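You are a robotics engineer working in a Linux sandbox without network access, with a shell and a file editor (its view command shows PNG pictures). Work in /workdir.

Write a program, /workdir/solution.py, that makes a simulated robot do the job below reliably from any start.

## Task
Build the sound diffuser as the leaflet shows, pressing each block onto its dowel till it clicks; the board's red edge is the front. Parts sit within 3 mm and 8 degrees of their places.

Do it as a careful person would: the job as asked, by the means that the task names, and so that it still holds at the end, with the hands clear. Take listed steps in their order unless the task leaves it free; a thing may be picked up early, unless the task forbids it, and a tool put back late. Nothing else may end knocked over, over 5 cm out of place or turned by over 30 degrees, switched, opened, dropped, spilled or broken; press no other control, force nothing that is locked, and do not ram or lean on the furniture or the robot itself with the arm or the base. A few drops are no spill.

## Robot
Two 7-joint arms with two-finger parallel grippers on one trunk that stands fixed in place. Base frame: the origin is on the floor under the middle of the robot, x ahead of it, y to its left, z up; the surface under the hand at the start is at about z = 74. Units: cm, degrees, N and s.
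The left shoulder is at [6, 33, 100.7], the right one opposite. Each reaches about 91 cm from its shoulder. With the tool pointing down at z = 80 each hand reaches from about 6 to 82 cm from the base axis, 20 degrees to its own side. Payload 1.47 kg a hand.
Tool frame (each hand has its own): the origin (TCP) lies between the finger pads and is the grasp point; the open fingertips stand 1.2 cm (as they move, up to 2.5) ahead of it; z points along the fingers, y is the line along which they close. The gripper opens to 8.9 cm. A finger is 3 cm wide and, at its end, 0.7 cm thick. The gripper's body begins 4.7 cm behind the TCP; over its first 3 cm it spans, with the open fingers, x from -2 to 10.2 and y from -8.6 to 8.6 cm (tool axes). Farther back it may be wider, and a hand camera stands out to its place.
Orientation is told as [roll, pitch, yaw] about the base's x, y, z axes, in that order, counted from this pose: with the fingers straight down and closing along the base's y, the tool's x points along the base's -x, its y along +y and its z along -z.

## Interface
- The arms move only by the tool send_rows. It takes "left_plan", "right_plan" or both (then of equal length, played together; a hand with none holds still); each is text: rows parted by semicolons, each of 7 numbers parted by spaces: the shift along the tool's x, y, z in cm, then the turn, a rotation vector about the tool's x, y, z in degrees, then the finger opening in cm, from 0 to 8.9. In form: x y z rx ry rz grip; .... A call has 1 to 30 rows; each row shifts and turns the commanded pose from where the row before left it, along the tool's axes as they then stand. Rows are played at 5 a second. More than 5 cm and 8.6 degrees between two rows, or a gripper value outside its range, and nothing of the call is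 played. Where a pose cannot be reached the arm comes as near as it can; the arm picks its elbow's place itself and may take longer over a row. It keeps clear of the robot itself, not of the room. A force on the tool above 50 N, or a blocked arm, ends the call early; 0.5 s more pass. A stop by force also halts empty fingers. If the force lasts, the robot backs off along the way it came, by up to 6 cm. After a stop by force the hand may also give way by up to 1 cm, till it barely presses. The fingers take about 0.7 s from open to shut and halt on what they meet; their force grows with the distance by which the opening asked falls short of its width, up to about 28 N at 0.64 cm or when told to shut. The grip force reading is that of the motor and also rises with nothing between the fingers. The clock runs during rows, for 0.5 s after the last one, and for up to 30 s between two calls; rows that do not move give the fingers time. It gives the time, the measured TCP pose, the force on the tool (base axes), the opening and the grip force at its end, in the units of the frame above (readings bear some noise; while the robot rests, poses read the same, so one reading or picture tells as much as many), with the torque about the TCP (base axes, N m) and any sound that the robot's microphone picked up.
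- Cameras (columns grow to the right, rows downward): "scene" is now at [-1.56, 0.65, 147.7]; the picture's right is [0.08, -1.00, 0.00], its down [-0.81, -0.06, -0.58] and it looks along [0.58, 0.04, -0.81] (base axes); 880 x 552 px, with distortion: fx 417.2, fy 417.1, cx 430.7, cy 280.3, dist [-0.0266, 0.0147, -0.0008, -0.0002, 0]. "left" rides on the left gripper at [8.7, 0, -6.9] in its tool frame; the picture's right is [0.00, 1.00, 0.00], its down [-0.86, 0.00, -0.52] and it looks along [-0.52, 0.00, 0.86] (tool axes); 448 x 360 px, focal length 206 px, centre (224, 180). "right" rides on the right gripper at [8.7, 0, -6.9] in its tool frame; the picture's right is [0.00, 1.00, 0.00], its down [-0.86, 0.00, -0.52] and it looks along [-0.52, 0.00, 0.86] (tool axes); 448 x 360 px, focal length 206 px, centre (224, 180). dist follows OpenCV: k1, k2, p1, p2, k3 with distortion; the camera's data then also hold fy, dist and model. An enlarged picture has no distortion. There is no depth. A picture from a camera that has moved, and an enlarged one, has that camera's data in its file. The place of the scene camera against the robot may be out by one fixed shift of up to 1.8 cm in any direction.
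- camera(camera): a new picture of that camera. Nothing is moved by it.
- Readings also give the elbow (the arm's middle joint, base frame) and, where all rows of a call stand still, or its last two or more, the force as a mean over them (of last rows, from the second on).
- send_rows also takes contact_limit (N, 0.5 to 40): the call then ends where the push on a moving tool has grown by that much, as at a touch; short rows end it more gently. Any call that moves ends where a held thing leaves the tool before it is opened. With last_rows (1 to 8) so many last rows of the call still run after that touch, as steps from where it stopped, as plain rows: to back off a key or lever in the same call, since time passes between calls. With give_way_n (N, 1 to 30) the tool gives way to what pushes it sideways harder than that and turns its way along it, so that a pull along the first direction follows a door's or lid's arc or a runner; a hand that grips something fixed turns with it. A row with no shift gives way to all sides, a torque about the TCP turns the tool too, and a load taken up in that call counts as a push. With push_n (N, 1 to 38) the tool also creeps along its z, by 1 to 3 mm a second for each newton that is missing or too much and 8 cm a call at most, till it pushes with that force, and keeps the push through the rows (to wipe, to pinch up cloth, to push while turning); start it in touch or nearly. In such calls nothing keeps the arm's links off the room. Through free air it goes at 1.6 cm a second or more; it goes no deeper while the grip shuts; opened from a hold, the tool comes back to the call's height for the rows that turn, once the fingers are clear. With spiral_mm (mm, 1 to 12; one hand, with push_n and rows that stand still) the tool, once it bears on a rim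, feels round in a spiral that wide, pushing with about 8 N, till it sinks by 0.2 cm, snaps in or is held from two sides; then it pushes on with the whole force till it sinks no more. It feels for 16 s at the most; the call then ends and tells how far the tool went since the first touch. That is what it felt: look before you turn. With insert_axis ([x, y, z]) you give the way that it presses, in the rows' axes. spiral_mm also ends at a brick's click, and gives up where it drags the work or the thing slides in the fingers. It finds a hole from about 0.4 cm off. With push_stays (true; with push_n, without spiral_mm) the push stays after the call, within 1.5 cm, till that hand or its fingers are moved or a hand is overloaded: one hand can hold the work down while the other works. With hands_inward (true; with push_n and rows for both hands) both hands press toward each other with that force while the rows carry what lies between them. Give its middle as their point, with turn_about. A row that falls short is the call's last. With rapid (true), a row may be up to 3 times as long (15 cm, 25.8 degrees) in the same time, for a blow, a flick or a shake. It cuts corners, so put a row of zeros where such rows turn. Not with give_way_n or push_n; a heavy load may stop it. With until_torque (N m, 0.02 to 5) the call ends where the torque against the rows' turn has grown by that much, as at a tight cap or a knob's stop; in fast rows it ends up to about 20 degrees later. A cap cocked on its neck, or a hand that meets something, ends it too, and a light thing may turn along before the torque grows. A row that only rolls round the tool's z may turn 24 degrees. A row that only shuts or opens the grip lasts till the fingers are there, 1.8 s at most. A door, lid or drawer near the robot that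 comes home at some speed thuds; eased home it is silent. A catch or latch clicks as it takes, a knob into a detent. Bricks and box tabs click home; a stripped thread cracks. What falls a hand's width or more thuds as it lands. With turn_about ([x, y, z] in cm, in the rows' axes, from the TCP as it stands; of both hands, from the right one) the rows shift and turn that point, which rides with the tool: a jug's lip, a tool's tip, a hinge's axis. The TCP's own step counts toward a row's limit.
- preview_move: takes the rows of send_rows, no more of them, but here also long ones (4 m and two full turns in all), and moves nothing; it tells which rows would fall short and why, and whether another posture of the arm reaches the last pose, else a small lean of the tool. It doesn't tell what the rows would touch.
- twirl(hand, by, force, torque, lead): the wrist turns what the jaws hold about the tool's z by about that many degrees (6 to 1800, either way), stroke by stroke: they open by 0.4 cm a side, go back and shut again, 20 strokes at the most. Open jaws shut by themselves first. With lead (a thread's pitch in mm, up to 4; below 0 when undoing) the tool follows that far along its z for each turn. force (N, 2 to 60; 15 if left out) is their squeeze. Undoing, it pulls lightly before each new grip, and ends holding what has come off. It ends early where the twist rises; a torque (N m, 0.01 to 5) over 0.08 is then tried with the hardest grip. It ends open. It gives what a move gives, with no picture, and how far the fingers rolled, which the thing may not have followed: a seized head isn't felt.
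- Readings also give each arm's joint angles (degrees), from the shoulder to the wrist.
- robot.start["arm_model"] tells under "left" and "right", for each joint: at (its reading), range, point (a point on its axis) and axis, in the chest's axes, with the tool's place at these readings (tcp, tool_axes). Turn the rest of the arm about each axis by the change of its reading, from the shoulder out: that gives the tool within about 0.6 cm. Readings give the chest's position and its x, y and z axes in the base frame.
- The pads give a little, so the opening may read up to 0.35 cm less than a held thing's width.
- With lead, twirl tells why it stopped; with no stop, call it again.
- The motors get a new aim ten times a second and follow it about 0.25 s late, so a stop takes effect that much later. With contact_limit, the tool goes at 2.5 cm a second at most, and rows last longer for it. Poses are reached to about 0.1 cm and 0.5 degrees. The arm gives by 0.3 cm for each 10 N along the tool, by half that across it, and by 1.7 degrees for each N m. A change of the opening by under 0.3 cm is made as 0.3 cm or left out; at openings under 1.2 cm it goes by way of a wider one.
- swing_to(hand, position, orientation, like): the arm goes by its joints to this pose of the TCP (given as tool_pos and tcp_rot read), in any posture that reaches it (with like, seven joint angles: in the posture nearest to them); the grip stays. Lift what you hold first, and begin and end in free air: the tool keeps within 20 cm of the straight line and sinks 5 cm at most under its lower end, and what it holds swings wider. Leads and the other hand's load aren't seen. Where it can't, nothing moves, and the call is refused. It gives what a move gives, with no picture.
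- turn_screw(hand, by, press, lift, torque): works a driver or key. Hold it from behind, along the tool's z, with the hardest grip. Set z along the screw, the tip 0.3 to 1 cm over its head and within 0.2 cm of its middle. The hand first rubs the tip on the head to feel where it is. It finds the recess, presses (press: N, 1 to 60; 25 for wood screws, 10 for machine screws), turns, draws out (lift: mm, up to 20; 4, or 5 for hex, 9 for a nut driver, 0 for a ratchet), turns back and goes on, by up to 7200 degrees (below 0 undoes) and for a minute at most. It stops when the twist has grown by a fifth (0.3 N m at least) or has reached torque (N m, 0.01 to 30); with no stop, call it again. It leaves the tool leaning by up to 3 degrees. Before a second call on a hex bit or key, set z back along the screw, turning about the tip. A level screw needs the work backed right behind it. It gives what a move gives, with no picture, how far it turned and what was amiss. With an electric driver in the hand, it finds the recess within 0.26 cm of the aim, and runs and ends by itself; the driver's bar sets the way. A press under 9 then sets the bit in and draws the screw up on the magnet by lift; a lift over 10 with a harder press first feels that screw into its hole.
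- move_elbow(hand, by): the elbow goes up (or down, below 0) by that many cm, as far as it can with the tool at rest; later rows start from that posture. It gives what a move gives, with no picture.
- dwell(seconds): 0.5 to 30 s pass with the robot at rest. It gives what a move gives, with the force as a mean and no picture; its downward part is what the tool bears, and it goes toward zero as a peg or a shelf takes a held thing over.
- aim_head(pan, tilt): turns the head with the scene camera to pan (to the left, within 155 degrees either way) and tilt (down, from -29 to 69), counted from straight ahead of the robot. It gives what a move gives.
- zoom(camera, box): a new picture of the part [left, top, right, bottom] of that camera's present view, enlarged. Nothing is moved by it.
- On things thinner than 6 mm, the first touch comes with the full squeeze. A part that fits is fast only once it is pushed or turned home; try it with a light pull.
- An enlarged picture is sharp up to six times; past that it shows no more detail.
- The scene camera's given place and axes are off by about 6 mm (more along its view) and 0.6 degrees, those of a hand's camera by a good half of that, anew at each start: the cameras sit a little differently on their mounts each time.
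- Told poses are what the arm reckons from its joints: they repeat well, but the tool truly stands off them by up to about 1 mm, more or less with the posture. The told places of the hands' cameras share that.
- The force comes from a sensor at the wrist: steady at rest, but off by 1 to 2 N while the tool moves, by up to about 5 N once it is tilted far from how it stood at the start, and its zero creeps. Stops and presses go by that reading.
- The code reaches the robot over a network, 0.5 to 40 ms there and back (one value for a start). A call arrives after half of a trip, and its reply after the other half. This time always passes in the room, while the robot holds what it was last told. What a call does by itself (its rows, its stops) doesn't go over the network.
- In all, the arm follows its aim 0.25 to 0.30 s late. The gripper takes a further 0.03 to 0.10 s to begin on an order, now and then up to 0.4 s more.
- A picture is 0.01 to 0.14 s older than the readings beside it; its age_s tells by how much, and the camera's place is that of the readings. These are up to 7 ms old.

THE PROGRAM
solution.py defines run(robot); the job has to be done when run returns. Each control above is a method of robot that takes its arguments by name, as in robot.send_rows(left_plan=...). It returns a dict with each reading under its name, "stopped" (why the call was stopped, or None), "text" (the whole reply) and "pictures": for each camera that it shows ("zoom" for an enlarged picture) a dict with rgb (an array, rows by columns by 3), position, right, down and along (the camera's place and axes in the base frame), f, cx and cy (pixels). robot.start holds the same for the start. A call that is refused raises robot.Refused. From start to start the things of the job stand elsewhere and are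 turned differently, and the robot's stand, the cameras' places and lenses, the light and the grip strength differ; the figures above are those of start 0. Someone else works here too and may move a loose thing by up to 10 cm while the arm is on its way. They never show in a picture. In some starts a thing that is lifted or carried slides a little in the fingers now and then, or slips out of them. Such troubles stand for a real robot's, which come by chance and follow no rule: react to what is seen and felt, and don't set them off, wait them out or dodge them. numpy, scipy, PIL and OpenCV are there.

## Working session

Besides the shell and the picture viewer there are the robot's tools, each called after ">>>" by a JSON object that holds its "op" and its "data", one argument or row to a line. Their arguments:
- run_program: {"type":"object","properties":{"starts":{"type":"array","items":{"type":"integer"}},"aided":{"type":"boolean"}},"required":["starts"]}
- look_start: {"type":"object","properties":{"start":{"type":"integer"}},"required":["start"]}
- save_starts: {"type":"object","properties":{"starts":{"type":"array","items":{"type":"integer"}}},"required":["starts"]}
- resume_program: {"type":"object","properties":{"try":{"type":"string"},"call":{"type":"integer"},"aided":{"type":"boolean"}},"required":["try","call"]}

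Start 0 reads:
time: 0.0
left_tool_pos: [42.56, 18.14, 103.68]
left_tcp_rot: [0.0, 0.0, 0.0]
left_force: [0.0, 0.0, 0.0]
left_ft_torque: [0.0, 0.0, 0.0]
left_finger_gap: 8.88
left_gripper_force: 0.1
left_joint angles: [39.1, -16.9, -14.8, 122.2, -4.5, 74.3, -153.9]
left_elbow: [3.99, 36.39, 130.19]
right_tool_pos: [49.56, -30.61, 101.72]
right_tcp_rot: [0.0, -0.1, 0.0]
right_force: [0.0, 0.0, 0.0]
right_ft_torque: [0.0, 0.0, 0.0]
right_finger_gap: 8.88
right_gripper_force: 0.0
right_joint angles: [73.8, -19.7, -62.4, 116.8, -18.2, 73.3, -161.9]
right_elbow: [8.39, -41.6, 129.11]
chest position: [0.0, 0.01, 100.71]
chest axes: [[1.0, 0.0004, 0.0], [-0.0004, 1.0, 0.0], [0.0, 0.0, 1.0]]
head pan, tilt: [4.3, 54.4]
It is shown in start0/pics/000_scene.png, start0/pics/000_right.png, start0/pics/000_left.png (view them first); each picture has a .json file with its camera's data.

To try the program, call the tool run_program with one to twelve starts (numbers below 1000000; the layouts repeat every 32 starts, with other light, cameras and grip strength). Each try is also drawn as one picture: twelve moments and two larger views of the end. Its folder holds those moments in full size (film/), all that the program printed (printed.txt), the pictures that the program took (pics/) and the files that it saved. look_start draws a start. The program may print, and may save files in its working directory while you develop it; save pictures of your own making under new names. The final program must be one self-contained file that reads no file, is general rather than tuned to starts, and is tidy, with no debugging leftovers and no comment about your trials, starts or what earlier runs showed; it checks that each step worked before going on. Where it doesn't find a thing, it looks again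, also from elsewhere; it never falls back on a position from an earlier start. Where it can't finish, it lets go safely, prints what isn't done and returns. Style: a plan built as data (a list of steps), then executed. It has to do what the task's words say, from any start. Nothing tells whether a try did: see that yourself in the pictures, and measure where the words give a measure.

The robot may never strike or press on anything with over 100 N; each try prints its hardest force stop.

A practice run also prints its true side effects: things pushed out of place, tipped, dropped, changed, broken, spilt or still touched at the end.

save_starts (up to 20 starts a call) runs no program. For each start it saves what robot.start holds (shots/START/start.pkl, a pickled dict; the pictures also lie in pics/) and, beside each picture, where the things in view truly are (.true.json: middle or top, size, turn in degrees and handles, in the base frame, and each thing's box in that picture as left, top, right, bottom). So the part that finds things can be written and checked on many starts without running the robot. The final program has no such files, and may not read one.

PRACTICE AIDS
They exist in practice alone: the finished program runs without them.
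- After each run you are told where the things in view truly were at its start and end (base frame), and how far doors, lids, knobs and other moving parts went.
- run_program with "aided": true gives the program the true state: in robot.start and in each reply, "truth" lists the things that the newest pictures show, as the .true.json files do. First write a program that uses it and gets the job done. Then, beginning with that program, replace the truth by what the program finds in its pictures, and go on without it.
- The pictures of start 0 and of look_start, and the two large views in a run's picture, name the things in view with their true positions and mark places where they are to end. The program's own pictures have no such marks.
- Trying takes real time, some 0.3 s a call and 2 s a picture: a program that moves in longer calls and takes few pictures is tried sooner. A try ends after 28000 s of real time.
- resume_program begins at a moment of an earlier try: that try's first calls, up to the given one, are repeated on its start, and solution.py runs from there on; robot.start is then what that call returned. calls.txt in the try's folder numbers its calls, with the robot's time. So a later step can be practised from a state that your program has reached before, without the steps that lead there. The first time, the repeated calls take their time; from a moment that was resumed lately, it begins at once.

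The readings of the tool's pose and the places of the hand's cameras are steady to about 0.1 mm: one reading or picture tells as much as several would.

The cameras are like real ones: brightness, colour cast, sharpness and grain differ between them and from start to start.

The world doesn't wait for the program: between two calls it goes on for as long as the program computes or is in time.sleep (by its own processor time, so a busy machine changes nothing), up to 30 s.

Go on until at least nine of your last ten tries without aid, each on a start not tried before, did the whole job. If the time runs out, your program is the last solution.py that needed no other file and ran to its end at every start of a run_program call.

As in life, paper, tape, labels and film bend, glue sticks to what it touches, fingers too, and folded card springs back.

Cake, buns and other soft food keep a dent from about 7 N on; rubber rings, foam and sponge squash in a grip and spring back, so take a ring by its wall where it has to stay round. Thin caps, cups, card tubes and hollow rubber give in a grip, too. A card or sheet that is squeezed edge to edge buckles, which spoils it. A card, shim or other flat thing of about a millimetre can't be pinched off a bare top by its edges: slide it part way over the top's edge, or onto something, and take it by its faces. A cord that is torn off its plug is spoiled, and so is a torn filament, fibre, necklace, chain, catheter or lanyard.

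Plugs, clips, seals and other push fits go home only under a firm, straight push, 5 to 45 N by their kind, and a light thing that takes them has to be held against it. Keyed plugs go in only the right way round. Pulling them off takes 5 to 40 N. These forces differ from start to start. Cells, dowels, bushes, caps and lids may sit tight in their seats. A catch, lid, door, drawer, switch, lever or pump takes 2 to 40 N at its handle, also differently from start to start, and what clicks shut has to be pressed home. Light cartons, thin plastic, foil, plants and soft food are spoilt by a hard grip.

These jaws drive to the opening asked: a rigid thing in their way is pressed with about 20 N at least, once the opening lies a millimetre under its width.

```bash
cd /workdir; ls -laR . | head -60; cat start0/pics/*.json; nproc; free -g
```

```text
.:
total 16
drwxr-xr-x  4 agent agent 4096 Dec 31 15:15 .
drwxr-xr-x 22 root  root  4096 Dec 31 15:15 ..
drwxr-xr-x  2 agent agent 4096 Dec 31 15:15 pics
drwxr-xr-x  3 agent agent 4096 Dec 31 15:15 start0

./pics:
total 8
drwxr-xr-x 2 agent agent 4096 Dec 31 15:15 .
drwxr-xr-x 4 agent agent 4096 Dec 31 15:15 ..

./start0:
total 12
drwxr-xr-x 3 agent agent 4096 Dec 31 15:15 .
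drwxr-xr-x 4 agent agent 4096 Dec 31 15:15 ..
drwxr-xr-x 2 agent agent 4096 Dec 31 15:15 pics

./start0/pics:
total 1212
drwxr-xr-x 2 agent agent   4096 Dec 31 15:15 .
drwxr-xr-x 3 agent agent   4096 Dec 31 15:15 ..
-rw-r--r-- 1 agent agent    183 Jan  1  1970 000_left.json
-rw-r--r-- 1 agent agent 226385 Jan  1  1970 000_left.png
-rw-r--r-- 1 agent agent    192 Jan  1  1970 000_right.json
-rw-r--r-- 1 agent agent 248125 Jan  1  1970 000_right.png
-rw-r--r-- 1 agent agent    273 Jan  1  1970 000_scene.json
-rw-r--r-- 1 agent agent 740879 Jan  1  1970 000_scene.png
{"position": [33.94, 18.14, 110.6], "right": [-0.0, 1.0, 0.0001], "down": [0.856, -0.0001, 0.517], "along": [0.517, 0.0, -0.856], "f": 206.2, "cx": 224.0, "cy": 180.0, "age_s": 0.071}{"position": [40.82, -30.66, 108.62], "right": [-0.0004, 1.0, 0.0005], "down": [0.8554, 0.0002, 0.518], "along": [0.518, 0.0006, -0.8554], "f": 206.2, "cx": 224.0, "cy": 180.0, "age_s": 0.068}{"position": [-1.56, 0.65, 147.7], "right": [0.0755, -0.9971, 0.0], "down": [-0.8106, -0.0614, -0.5824], "along": [0.5807, 0.044, -0.8129], "f": 417.2, "cx": 430.7, "cy": 280.3, "fy": 417.1, "dist": [-0.0266, 0.0147, -0.0008, -0.0002, 0], "model": "radial", "age_s": 0.067}2
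               total        used        free      shared  buff/cache   available
Mem:               3           0           3           0           0           3
Swap:              0           0           0
```

View /workdir/start0/pics/000_scene.png

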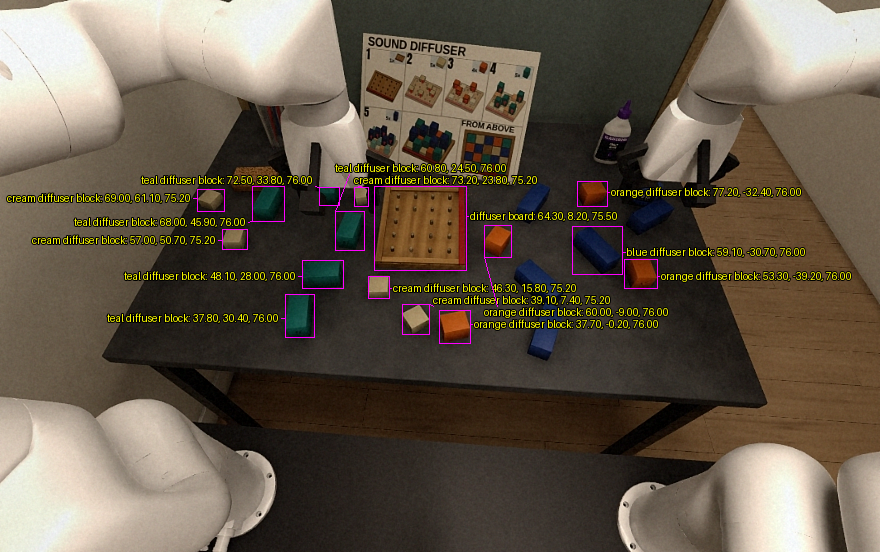

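View /workdir/start0/pics/000_left.png

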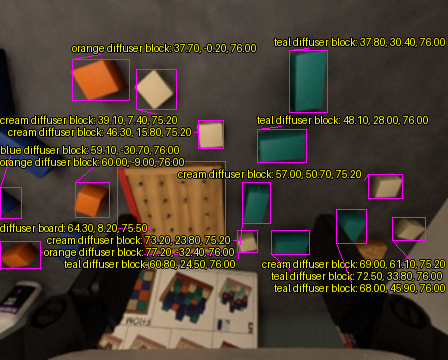

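View /workdir/start0/pics/000_right.png

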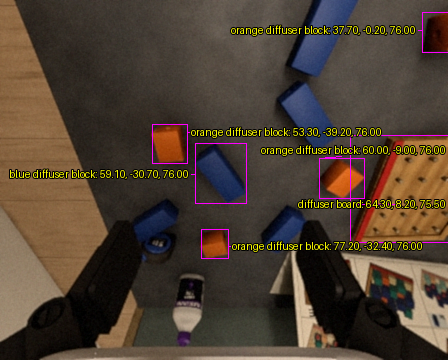

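>>> {"op": "save_starts", "data": {
  "starts": [0,1,2,3,4,5,6,7,8,9,10,11,12,13,14,15]
}}

```text
shots/0: start.pkl, pics/000_scene.true.json, pics/000_right.true.json, pics/000_left.true.json
shots/1: start.pkl, pics/000_scene.true.json, pics/000_right.true.json, pics/000_left.true.json
shots/2: start.pkl, pics/000_scene.true.json, pics/000_right.true.json, pics/000_left.true.json
shots/3: start.pkl, pics/000_scene.true.json, pics/000_right.true.json, pics/000_left.true.json
shots/4: start.pkl, pics/000_scene.true.json, pics/000_right.true.json, pics/000_left.true.json
shots/5: start.pkl, pics/000_scene.true.json, pics/000_right.true.json, pics/000_left.true.json
shots/6: start.pkl, pics/000_scene.true.json, pics/000_right.true.json, pics/000_left.true.json
shots/7: start.pkl, pics/000_scene.true.json, pics/000_right.true.json, pics/000_left.true.json
shots/8: start.pkl, pics/000_scene.true.json, pics/000_right.true.json, pics/000_left.true.json
shots/9: start.pkl, pics/000_scene.true.json, pics/000_right.true.json, pics/000_left.true.json
shots/10: start.pkl, pics/000_scene.true.json, pics/000_right.true.json, pics/000_left.true.json
shots/11: start.pkl, pics/000_scene.true.json, pics/000_right.true.json, pics/000_left.true.json
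shots/12: start.pkl, pics/000_scene.true.json, pics/000_right.true.json, pics/000_left.true.json
shots/13: start.pkl, pics/000_scene.true.json, pics/000_right.true.json, pics/000_left.true.json
shots/14: start.pkl, pics/000_scene.true.json, pics/000_right.true.json, pics/000_left.true.json
shots/15: start.pkl, pics/000_scene.true.json, pics/000_right.true.json, pics/000_left.true.json
```

```bash
cd /workdir; ls shots/0 shots/0/pics; cat shots/0/pics/000_scene.true.json; python3 -c "
import pickle
s=pickle.load(open('shots/0/start.pkl','rb'))
for k,v in s.items():
    if k!='pictures': print(k,':',v)
for k,v in s['pictures'].items(): print(k,{a:(b if a!='rgb' else b.shape) for a,b in v.items()})
"; python3 -V; python3 -c "import cv2,scipy,numpy;print(cv2.__version__,scipy.__version__,numpy.__version__)"; pip list 2>/dev/null
```

```text
shots/0:
pics
start.pkl

shots/0/pics:
000_left.json
000_left.png
000_left.true.json
000_right.json
000_right.png
000_right.true.json
000_scene.json
000_scene.png
000_scene.true.json
{"time_s": 0.0, "things": [{"name": "diffuser board", "centre": [64.3, 8.2, 75.5], "size": [23.7, 19.6, 3.0], "yaw": 2.0, "tilt": 0, "foot_top_z": [74.0, 77.0], "box": [374, 186, 466, 270]}, {"name": "cream diffuser block", "centre": [39.1, 7.4, 75.2], "size": [4.0, 4.0, 2.5], "yaw": 126.0, "tilt": 0, "foot_top_z": [74.0, 76.5], "box": [402, 304, 429, 334]}, {"name": "cream diffuser block", "centre": [69.0, 61.1, 75.2], "size": [4.0, 4.0, 2.5], "yaw": 162.0, "tilt": 0, "foot_top_z": [74.0, 76.5], "box": [197, 189, 224, 211]}, {"name": "cream diffuser block", "centre": [73.2, 23.8, 75.2], "size": [4.0, 4.0, 2.5], "yaw": -162.0, "tilt": 0, "foot_top_z": [74.0, 76.5], "box": [354, 187, 368, 206]}, {"name": "cream diffuser block", "centre": [46.3, 15.8, 75.2],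 "size": [4.0, 4.0, 2.5], "yaw": 94.0, "tilt": 0, "foot_top_z": [74.0, 76.5], "box": [368, 276, 389, 298]}, {"name": "cream diffuser block", "centre": [57.0, 50.7, 75.2], "size": [4.0, 4.0, 2.5], "yaw": 5.0, "tilt": 0, "foot_top_z": [74.0, 76.5], "box": [222, 229, 247, 249]}, {"name": "orange diffuser block", "centre": [37.7, -0.2, 76.0], "size": [4.0, 4.0, 5.0], "yaw": 106.0, "tilt": 90, "foot_top_z": [74.0, 78.0], "box": [439, 310, 470, 343]}, {"name": "orange diffuser block", "centre": [60.0, -9.0, 76.0], "size": [4.0, 4.0, 5.0], "yaw": 151.0, "tilt": 90, "foot_top_z": [74.0, 78.0], "box": [484, 225, 511, 257]}, {"name": "orange diffuser block", "centre": [53.3, -39.2, 76.0], "size": [4.0, 4.0, 5.0], "yaw": 5.0, "tilt": 90, "foot_top_z": [74.0, 78.0], "box": [624, 259, 657, 288]}, {"name": "orange diffuser block", "centre": [77.2, -32.4, 76.0], "size": [4.0, 4.0, 5.0], "yaw": 105.0, "tilt": 90, "foot_top_z": [74.0, 78.0], "box": [577, 181, 607, 206]}, {"name": "teal diffuser block", "centre": [72.5, 33.8, 76.0], "size": [4.0, 4.0, 7.5], "yaw": -89.0, "tilt": 90, "foot_top_z": [74.0, 78.0], "box": [319, 187, 339, 205]}, {"name": "teal diffuser block", "centre": [60.8, 24.5, 76.0], "size": [4.0, 4.0, 7.5], "yaw": -6.0, "tilt": 90, "foot_top_z": [74.0, 78.0], "box": [335, 211, 364, 250]}, {"name": "teal diffuser block", "centre": [37.8, 30.4, 76.0], "size": [4.0, 4.0, 7.5], "yaw": 10.0, "tilt": 90, "foot_top_z": [74.0, 78.0], "box": [285, 294, 314, 337]}, {"name": "teal diffuser block", "centre": [68.0, 45.9, 76.0], "size": [4.0, 4.0, 7.5], "yaw": 176.0, "tilt": 90, "foot_top_z": [74.0, 78.0], "box": [252, 186, 284, 221]}, {"name": "teal diffuser block", "centre": [48.1, 28.0, 76.0], "size": [4.0, 4.0, 7.5], "yaw": 97.0, "tilt": 90, "foot_top_z": [74.0, 78.0], "box": [302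, 260, 343, 288]}, {"name": "blue diffuser block", "centre": [59.1, -30.7, 76.0], "size": [4.0, 4.0, 10.0], "yaw": -147.0, "tilt": 90, "foot_top_z": [74.0, 78.0], "box": [572, 226, 622, 274]}]}stopped : None
text : time: 0.0
left_tool_pos: [42.56, 18.14, 103.68]
left_tcp_rot: [0.0, 0.0, 0.0]
left_force: [0.0, 0.0, 0.0]
left_ft_torque: [0.0, 0.0, 0.0]
left_finger_gap: 8.88
left_gripper_force: 0.1
left_joint angles: [39.1, -16.9, -14.8, 122.2, -4.5, 74.3, -153.9]
left_elbow: [3.99, 36.39, 130.19]
right_tool_pos: [49.56, -30.61, 101.72]
right_tcp_rot: [0.0, -0.1, 0.0]
right_force: [0.0, 0.0, 0.0]
right_ft_torque: [0.0, 0.0, 0.0]
right_finger_gap: 8.88
right_gripper_force: 0.0
right_joint angles: [73.8, -19.7, -62.4, 116.8, -18.2, 73.3, -161.9]
right_elbow: [8.39, -41.6, 129.11]
chest position: [0.0, 0.01, 100.71]
chest axes: [[1.0, 0.0004, 0.0], [-0.0004, 1.0, 0.0], [0.0, 0.0, 1.0]]
head pan, tilt: [4.3, 54.4]
time : 0.0
left_tool_pos : [42.56, 18.14, 103.68]
left_tcp_rot : [0.0, 0.0, 0.0]
left_force : [0.0, 0.0, 0.0]
left_ft_torque : [0.0, 0.0, 0.0]
left_finger_gap : 8.88
left_gripper_force : 0.1
left_joint angles : [39.1, -16.9, -14.8, 122.2, -4.5, 74.3, -153.9]
left_elbow : [3.99, 36.39, 130.19]
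right_tool_pos : [49.56, -30.61, 101.72]
right_tcp_rot : [0.0, -0.1, 0.0]
right_force : [0.0, 0.0, 0.0]
right_ft_torque : [0.0, 0.0, 0.0]
right_finger_gap : 8.88
right_gripper_force : 0.0
right_joint angles : [73.8, -19.7, -62.4, 116.8, -18.2, 73.3, -161.9]
right_elbow : [8.39, -41.6, 129.11]
chest position : [0.0, 0.01, 100.71]
chest axes : [[1.0, 0.0004, 0.0], [-0.0004, 1.0, 0.0], [0.0, 0.0, 1.0]]
head pan, tilt : [4.3, 54.4]
arm_model : {'left': {'at': [39.12, -16.95, -14.82, 122.18, -4.46, 74.27, -153.88], 'range': [[-175.0, 175.0], [-116.0, 118.0], [-175.0, 175.0], [-3.0, 181.0], [-175.0, 175.0], [-95.0, 178.0], [-175.0, 175.0]], 'point': [[6.0, 33.0, 0.0], [6.0, 33.0, 0.0], [-0.63, 38.39, 28.03], [3.99, 36.37, 29.51], [35.73, 21.47, 27.66], [35.73, 21.47, 27.66], [42.56, 18.13, 17.97]], 'axis': [[0.0, 0.0, -1.0], [0.6309, 0.7759, 0.0], [0.2262, -0.1839, -0.9566], [0.42, 0.9044, -0.0746], [-0.8643, 0.4237, 0.271], [0.4403, 0.8979, 0.0003], [-0.0003, -0.0002, 1.0]], 'slides': [False, False, False, False, False, False, False], 'tcp': [42.57, 18.13, 2.99], 'tool_axes': [[-1.0, -0.0001, -0.0003], [-0.0001, 1.0, 0.0002], [0.0003, 0.0002, -1.0]]}, 'right': {'at': [73.82, -19.7, -62.44, 116.81, -18.16, 73.34, -161.85], 'range': [[-175.0, 175.0], [-116.0, 118.0], [-175.0, 175.0], [-3.0, 181.0], [-175.0, 175.0], [-95.0, 178.0], [-175.0, 175.0]], 'point': [[6.0, -33.0, 0.0], [6.0, -33.0, 0.0], [3.25, -42.49, 27.58], [8.35, -41.59, 28.4], [42.29, -32.99, 25.69], [42.29, -32.99, 25.69], [49.53, -30.61, 16.0]], 'axis': [[0.0, 0.0, 1.0], [-0.9604, 0.2786, 0.0], [-0.0939, -0.3238, 0.9415], [-0.2118, 0.9305, 0.2989], [0.9106, 0.299, -0.2854], [-0.3119, 0.9501, 0.0003], [0.0012, 0.0007, -1.0]], 'slides': [False, False, False, False, False, False, False], 'tcp': [49.54, -30.6, 1.02],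 'tool_axes': [[-1.0, -0.0004, -0.0012], [-0.0004, 1.0, 0.0007], [0.0012, 0.0007, -1.0]]}}
scene {'position': array([ -1.56,   0.65, 147.7 ]), 'right': array([ 0.0755, -0.9971,  0.    ]), 'down': array([-0.8106, -0.0614, -0.5824]), 'along': array([ 0.5807,  0.044 , -0.8129]), 'f': 417.2, 'cx': 430.7, 'cy': 280.3, 'fy': 417.1, 'dist': array([-0.0266,  0.0147, -0.0008, -0.0002,  0.    ]), 'model': 'radial', 'age_s': 0.067, 'rgb': (552, 880, 3)}
right {'position': array([ 40.82, -30.66, 108.62]), 'right': array([-4.e-04,  1.e+00,  5.e-04]), 'down': array([8.554e-01, 2.000e-04, 5.180e-01]), 'along': array([ 5.180e-01,  6.000e-04, -8.554e-01]), 'f': 206.2, 'cx': 224.0, 'cy': 180.0, 'age_s': 0.068, 'rgb': (360, 448, 3)}
left {'position': array([ 33.94,  18.14, 110.6 ]), 'right': array([-0.e+00,  1.e+00,  1.e-04]), 'down': array([ 8.56e-01, -1.00e-04,  5.17e-01]), 'along': array([ 0.517,  0.   , -0.856]), 'f': 206.2, 'cx': 224.0, 'cy': 180.0, 'age_s': 0.071, 'rgb': (360, 448, 3)}
Python 3.13.15
4.12.0 1.16.1 2.3.5
```

>>> {"op": "save_starts", "data": {
  "starts": [16,17,18,19,20,21,22,23,24,25,26,27,28,29,30,31]
}}

```text
shots/16: start.pkl, pics/000_scene.true.json, pics/000_right.true.json, pics/000_left.true.json
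shots/17: start.pkl, pics/000_scene.true.json, pics/000_right.true.json, pics/000_left.true.json
shots/18: start.pkl, pics/000_scene.true.json, pics/000_right.true.json, pics/000_left.true.json
shots/19: start.pkl, pics/000_scene.true.json, pics/000_right.true.json, pics/000_left.true.json
shots/20: start.pkl, pics/000_scene.true.json, pics/000_right.true.json, pics/000_left.true.json
shots/21: start.pkl, pics/000_scene.true.json, pics/000_right.true.json, pics/000_left.true.json
shots/22: start.pkl, pics/000_scene.true.json, pics/000_right.true.json, pics/000_left.true.json
shots/23: start.pkl, pics/000_scene.true.json, pics/000_right.true.json, pics/000_left.true.json
shots/24: start.pkl, pics/000_scene.true.json, pics/000_right.true.json, pics/000_left.true.json
shots/25: start.pkl, pics/000_scene.true.json, pics/000_right.true.json, pics/000_left.true.json
shots/26: start.pkl, pics/000_scene.true.json, pics/000_right.true.json, pics/000_left.true.json
shots/27: start.pkl, pics/000_scene.true.json, pics/000_right.true.json, pics/000_left.true.json
shots/28: start.pkl, pics/000_scene.true.json, pics/000_right.true.json, pics/000_left.true.json
shots/29: start.pkl, pics/000_scene.true.json, pics/000_right.true.json, pics/000_left.true.json
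shots/30: start.pkl, pics/000_scene.true.json, pics/000_right.true.json, pics/000_left.true.json
shots/31: start.pkl, pics/000_scene.true.json, pics/000_right.true.json, pics/000_left.true.json
```

```bash
cd /workdir; mkdir -p v; cat > m.py <<'E'
import pickle,numpy as np,cv2,sys
for g in range(8):
    ims=[pickle.load(open(f'shots/{g*4+i}/start.pkl','rb'))['pictures']['scene']['rgb'] for i in range(4)]
    m=np.vstack([np.hstack(ims[:2]),np.hstack(ims[2:])])
    cv2.imwrite(f'v/m{g}.png',m[...,::-1])
E
python3 m.py
```

```text
(no output)
```

View /workdir/v/m0.png

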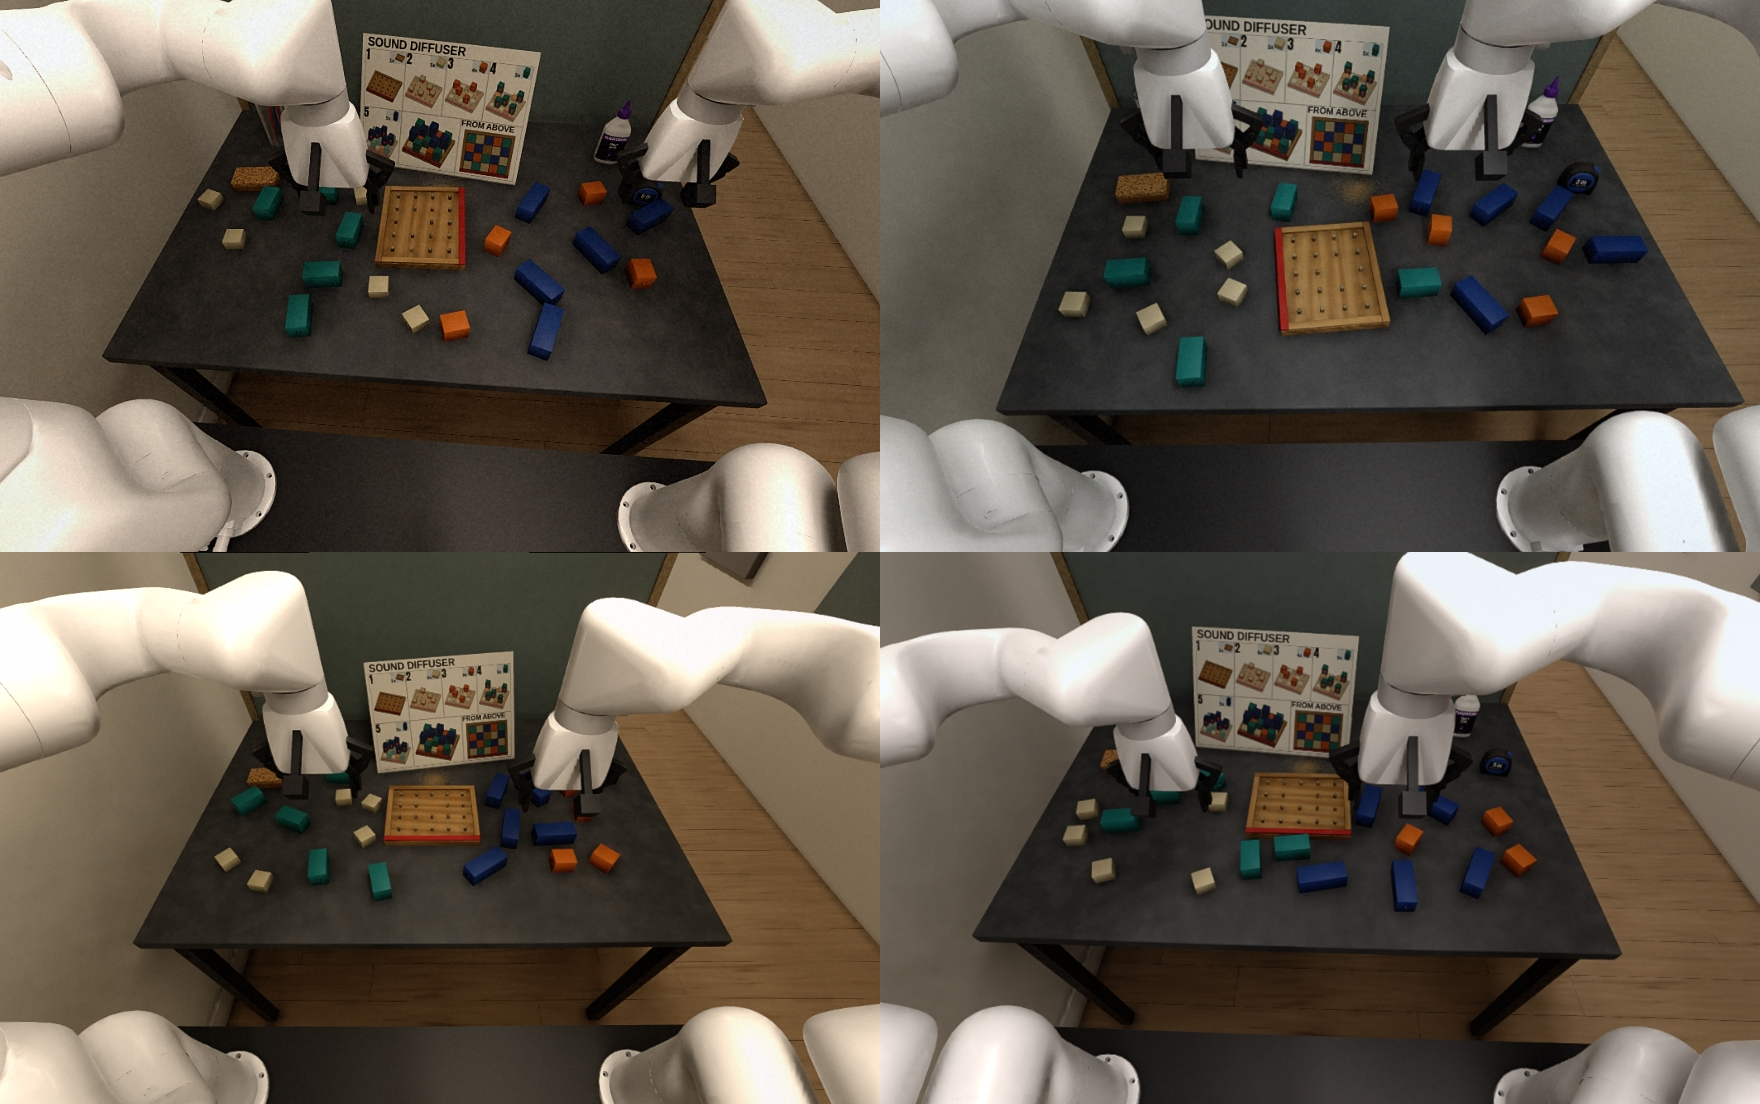

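View /workdir/v/m1.png

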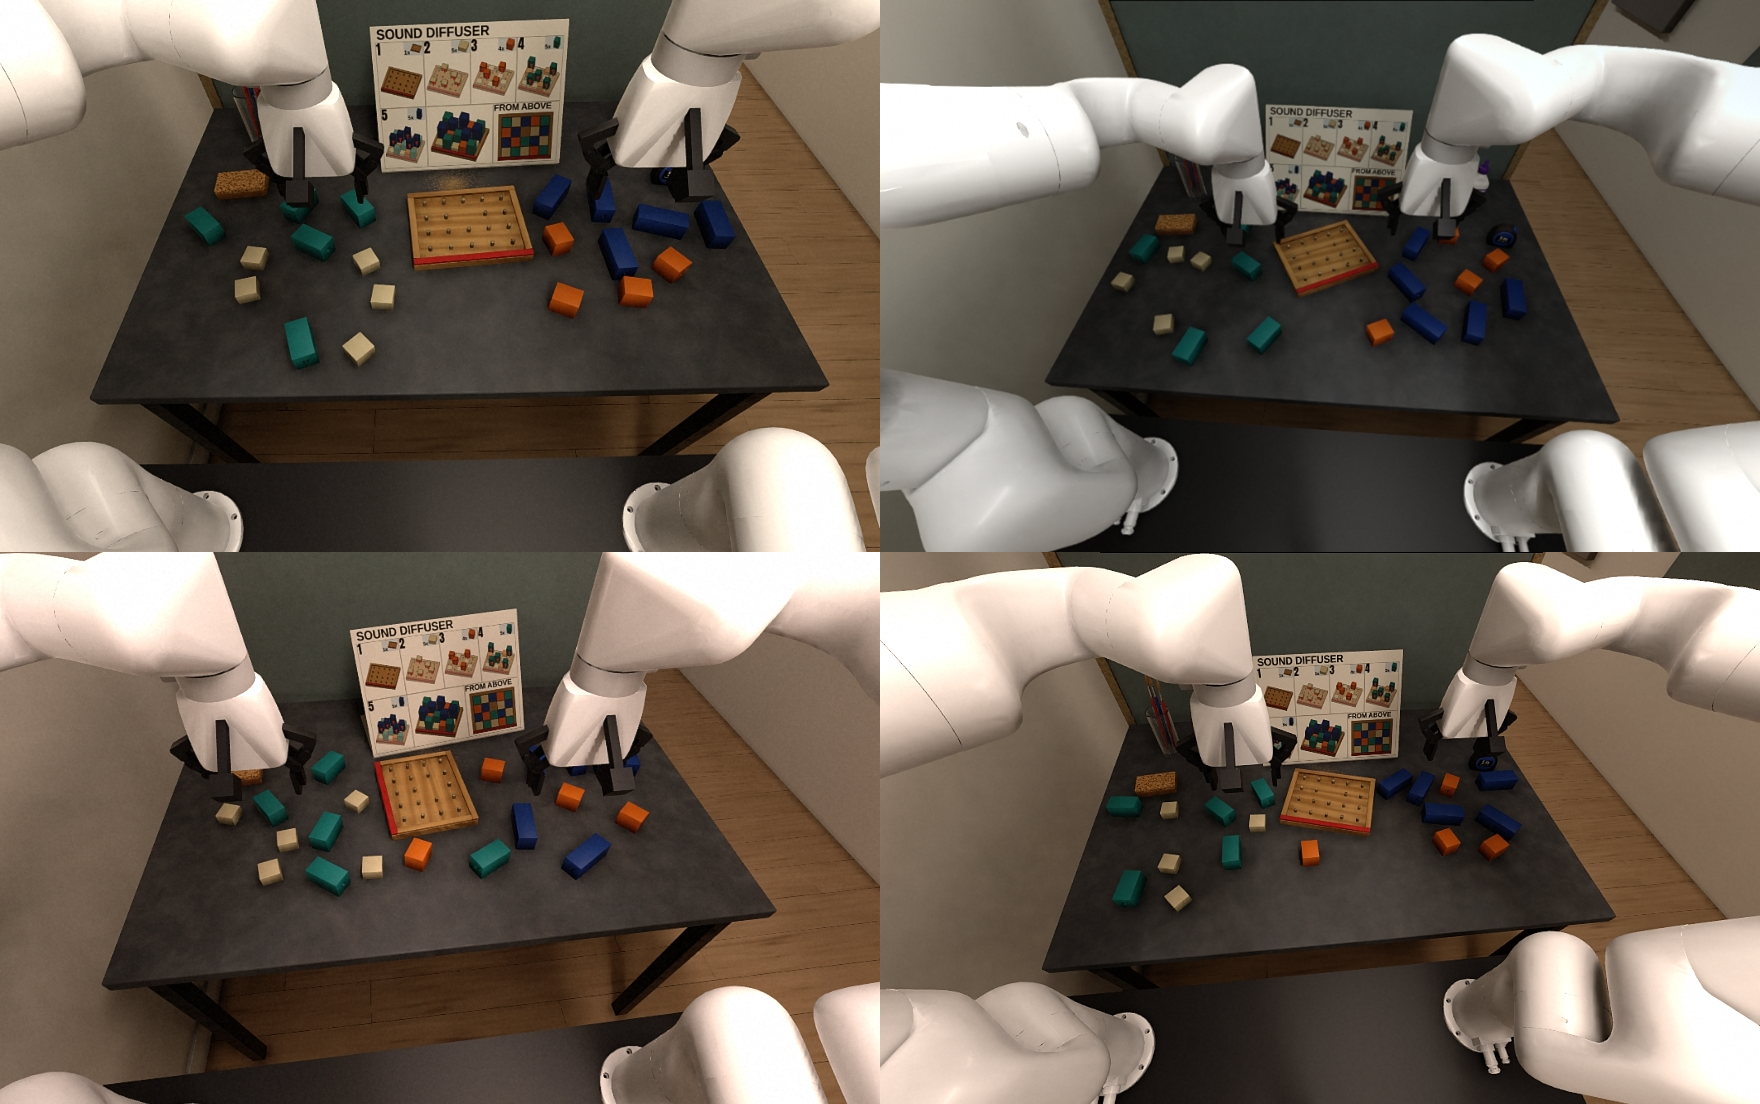

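```bash
cd /workdir; cat > solution.py <<'E'
import numpy as np, cv2
def run(robot):
    print(robot.start.get('truth'))
    r=robot.send_rows(left_plan=";".join(["0 4 -1 0 0 0 8.9"]*6), right_plan=";".join(["0 -3 -1 0 0 0 8.9"]*6))
    print(r['text']); print(r.keys(), r['pictures'].keys())
    r=robot.camera(camera='scene')
    print(r['text'])
    r=robot.zoom(camera='scene',box=[350,20,550,200])
    print(r['text']); print({k:(v if k!='rgb' else v.shape) for k,v in r['pictures']['zoom'].items()})
    r=robot.zoom(camera='scene',box=[360,170,490,280])
    print({k:(v if k!='rgb' else v.shape) for k,v in r['pictures']['zoom'].items()})
    r=robot.zoom(camera='scene',box=[440,110,530,190])
    r=robot.zoom(camera='scene',box=[270,250,480,360])
    r=robot.zoom(camera='scene',box=[470,170,680,370])
    r=robot.zoom(camera='left',box=[0,0,448,360])
    print({k:(v if k!='rgb' else v.shape) for k,v in r['pictures']['zoom'].items()})
E
```

```text
(no output)
```

>>> {"op": "run_program", "data": {
  "starts": [0],
  "aided": true
}}

```text
start 0: the program ran to its end; ended at 2 s after 8 calls; force stops 0; side effects: none; picture: runs/003_start0/film.png
truly, at the start (base frame, cm): diffuser board middle [64.3, 8.2, 75.5], turned 2.0 degrees; cream diffuser block middle [39.1, 7.4, 75.2], turned 126.0 degrees; cream diffuser block middle [69.0, 61.1, 75.2], turned 162.0 degrees; cream diffuser block middle [73.2, 23.8, 75.2], turned -162.0 degrees; cream diffuser block middle [46.3, 15.8, 75.2], turned 94.0 degrees; cream diffuser block middle [57.0, 50.7, 75.2], turned 5.0 degrees; orange diffuser block middle [37.7, -0.2, 76.0], turned 106.0 degrees; orange diffuser block middle [60.0, -9.0, 76.0], turned 151.0 degrees; orange diffuser block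 middle [53.3, -39.2, 76.0], turned 5.0 degrees; orange diffuser block middle [77.2, -32.4, 76.0], turned 105.0 degrees; teal diffuser block middle [72.5, 33.8, 76.0], turned -89.0 degrees; teal diffuser block middle [60.8, 24.5, 76.0], turned -6.0 degrees; teal diffuser block middle [37.8, 30.4, 76.0], turned 10.0 degrees; teal diffuser block middle [68.0, 45.9, 76.0], turned 176.0 degrees; teal diffuser block middle [48.1, 28.0, 76.0], turned 97.0 degrees; blue diffuser block middle [59.1, -30.7, 76.0], turned -147.0 degrees
truly, at the end (base frame, cm): diffuser board middle [64.3, 8.2, 75.5], turned 2.0 degrees; cream diffuser block middle [39.1, 7.4, 75.2], turned 126.0 degrees; cream diffuser block middle [69.0, 61.1, 75.2], turned 162.0 degrees; cream diffuser block middle [73.2, 23.8, 75.2], turned -162.0 degrees; cream diffuser block middle [46.3, 15.8, 75.2], turned 94.0 degrees; cream diffuser block middle [57.0, 50.7, 75.2], turned 5.0 degrees; orange diffuser block middle [37.7, -0.2, 76.0], turned 106.0 degrees; orange diffuser block middle [60.0, -9.0, 76.0], turned 151.0 degrees; orange diffuser block middle [53.3, -39.2, 76.0], turned 5.0 degrees; orange diffuser block middle [77.2, -32.4, 76.0], turned 105.0 degrees; teal diffuser block middle [72.5, 33.8, 76.0], turned -89.0 degrees; teal diffuser block middle [60.8, 24.5, 76.0], turned -6.0 degrees; teal diffuser block middle [37.8, 30.4, 76.0], turned 10.0 degrees; teal diffuser block middle [68.0, 45.9, 76.0], turned 176.0 degrees; teal diffuser block middle [48.1, 28.0, 76.0], turned 97.0 degrees; blue diffuser block middle [59.1, -30.7, 76.0], turned -147.0 degrees
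p_z': [74.0, 78.0]}, {'name': 'teal diffuser block', 'centre': [48.1, 28.0, 76.0], 'size': [4.0, 4.0, 7.5], 'yaw': 97.0, 'tilt': 90, 'foot_top_z': [74.0, 78.0]}, {'name': 'blue diffuser block', 'centre': [59.1, -30.7, 76.0], 'size': [4.0, 4.0, 10.0], 'yaw': -147.0, 'tilt': 90, 'foot_top_z': [74.0, 78.0]}]
time: 1.8
left_tool_pos: [42.55, 42.17, 109.7]
left_tcp_rot: [-0.2, -0.1, 0.0]
left_force: [0.0, -0.1, 0.3]
left_ft_torque: [0.0, -0.01, 0.01]
left_finger_gap: 8.88
left_gripper_force: 0.1
left_joint angles: [42.9, -29.3, -42.8, 114.3, -19.3, 88.1, -175.4]
left_elbow: [0.4, 43.11, 128.11]
right_tool_pos: [49.57, -48.64, 107.71]
right_tcp_rot: [0.2, -0.1, 0.1]
right_force: [0.0, -0.2, 0.3]
right_ft_torque: [0.02, 0.01, 0.0]
right_finger_gap: 8.88
right_gripper_force: 0.0
right_joint angles: [80.7, -41.1, -72.0, 99.7, -38.7, 94.1, -169.4]
right_elbow: [8.01, -51.59, 123.8]
left joints allow a turn about the tool's z of: [50.0, -360.0]
right joints allow a turn about the tool's z of: [360.0, -20.0]
chest position: [0.01, -0.0, 100.71]
chest axes: [[1.0, 0.0, -0.0001], [0.0, 1.0, 0.0], [0.0001, 0.0, 1.0]]
head pan, tilt: [4.3, 54.4]
dict_keys(['stopped', 'text', 'time', 'left_tool_pos', 'left_tcp_rot', 'left_force', 'left_ft_torque', 'left_finger_gap', 'left_gripper_force', 'left_joint angles', 'left_elbow', 'right_tool_pos', 'right_tcp_rot', 'right_force', 'right_ft_torque', 'right_finger_gap', 'right_gripper_force', 'right_joint angles', 'right_elbow', "left joints allow a turn about the tool's z of", "right joints allow a turn about the tool's z of", 'chest position', 'chest axes', 'head pan, tilt', 'truth', 'pictures']) dict_keys([])
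taken
3.01 times; it has an f, cx and cy of its own
{'position': array([ -1.56,   0.65, 147.7 ]), 'right': array([ 0.0751, -0.9972,  0.    ]), 'down': array([-0.8106, -0.061 , -0.5824]), 'along': array([ 0.5808,  0.0438, -0.8129]), 'f': 1256.5, 'cx': 381.0, 'cy': 790.2, 'age_s': 0.072, 'rgb': (548, 880, 3)}
{'position': array([ -1.56,   0.65, 147.7 ]), 'right': array([ 0.0751, -0.9972,  0.    ]), 'down': array([-0.8106, -0.0611, -0.5824]), 'along': array([ 0.5808,  0.0437, -0.8129]), 'f': 2075.5, 'cx': 468.4, 'cy': 549.6, 'age_s': 0.068, 'rgb': (548, 880, 3)}
{'position': array([ 33.91,  42.17, 116.59]), 'right': array([-2.e-04,  1.e+00, -5.e-04]), 'down': array([8.561e-01, 5.000e-04, 5.169e-01]), 'along': array([ 5.169e-01, -3.000e-04, -8.561e-01]), 'f': 206.2, 'cx': 224.0, 'cy': 180.0, 'age_s': 0.074, 'rgb': (360, 448, 3)}
```

```bash
cd /workdir; ls -R runs; cat runs/003_start0/calls.txt
```

```text
runs:
003_start0

runs/003_start0:
calls.txt
film
film.png
pics
printed.txt
solution.py

runs/003_start0/film:
00_0s.png
01_0s.png
02_0s.png
03_2s.png
04_2s.png
05_2s.png
06_2s.png
07_2s.png
08_2s.png
09_2s.png
10_2s.png
11_2s.png

runs/003_start0/pics:
000_left.json
000_left.png
000_right.json
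000_right.png
000_scene.json
000_scene.png
002_scene.json
002_scene.png
003_zoom.json
003_zoom.png
004_zoom.json
004_zoom.png
005_zoom.json
005_zoom.png
006_zoom.json
006_zoom.png
007_zoom.json
007_zoom.png
008_zoom.json
008_zoom.png
1 1.8 s send_rows
2 1.8 s camera
3 1.9 s zoom
4 1.9 s zoom
5 2.0 s zoom
6 2.0 s zoom
7 2.0 s zoom
8 2.1 s zoom
```

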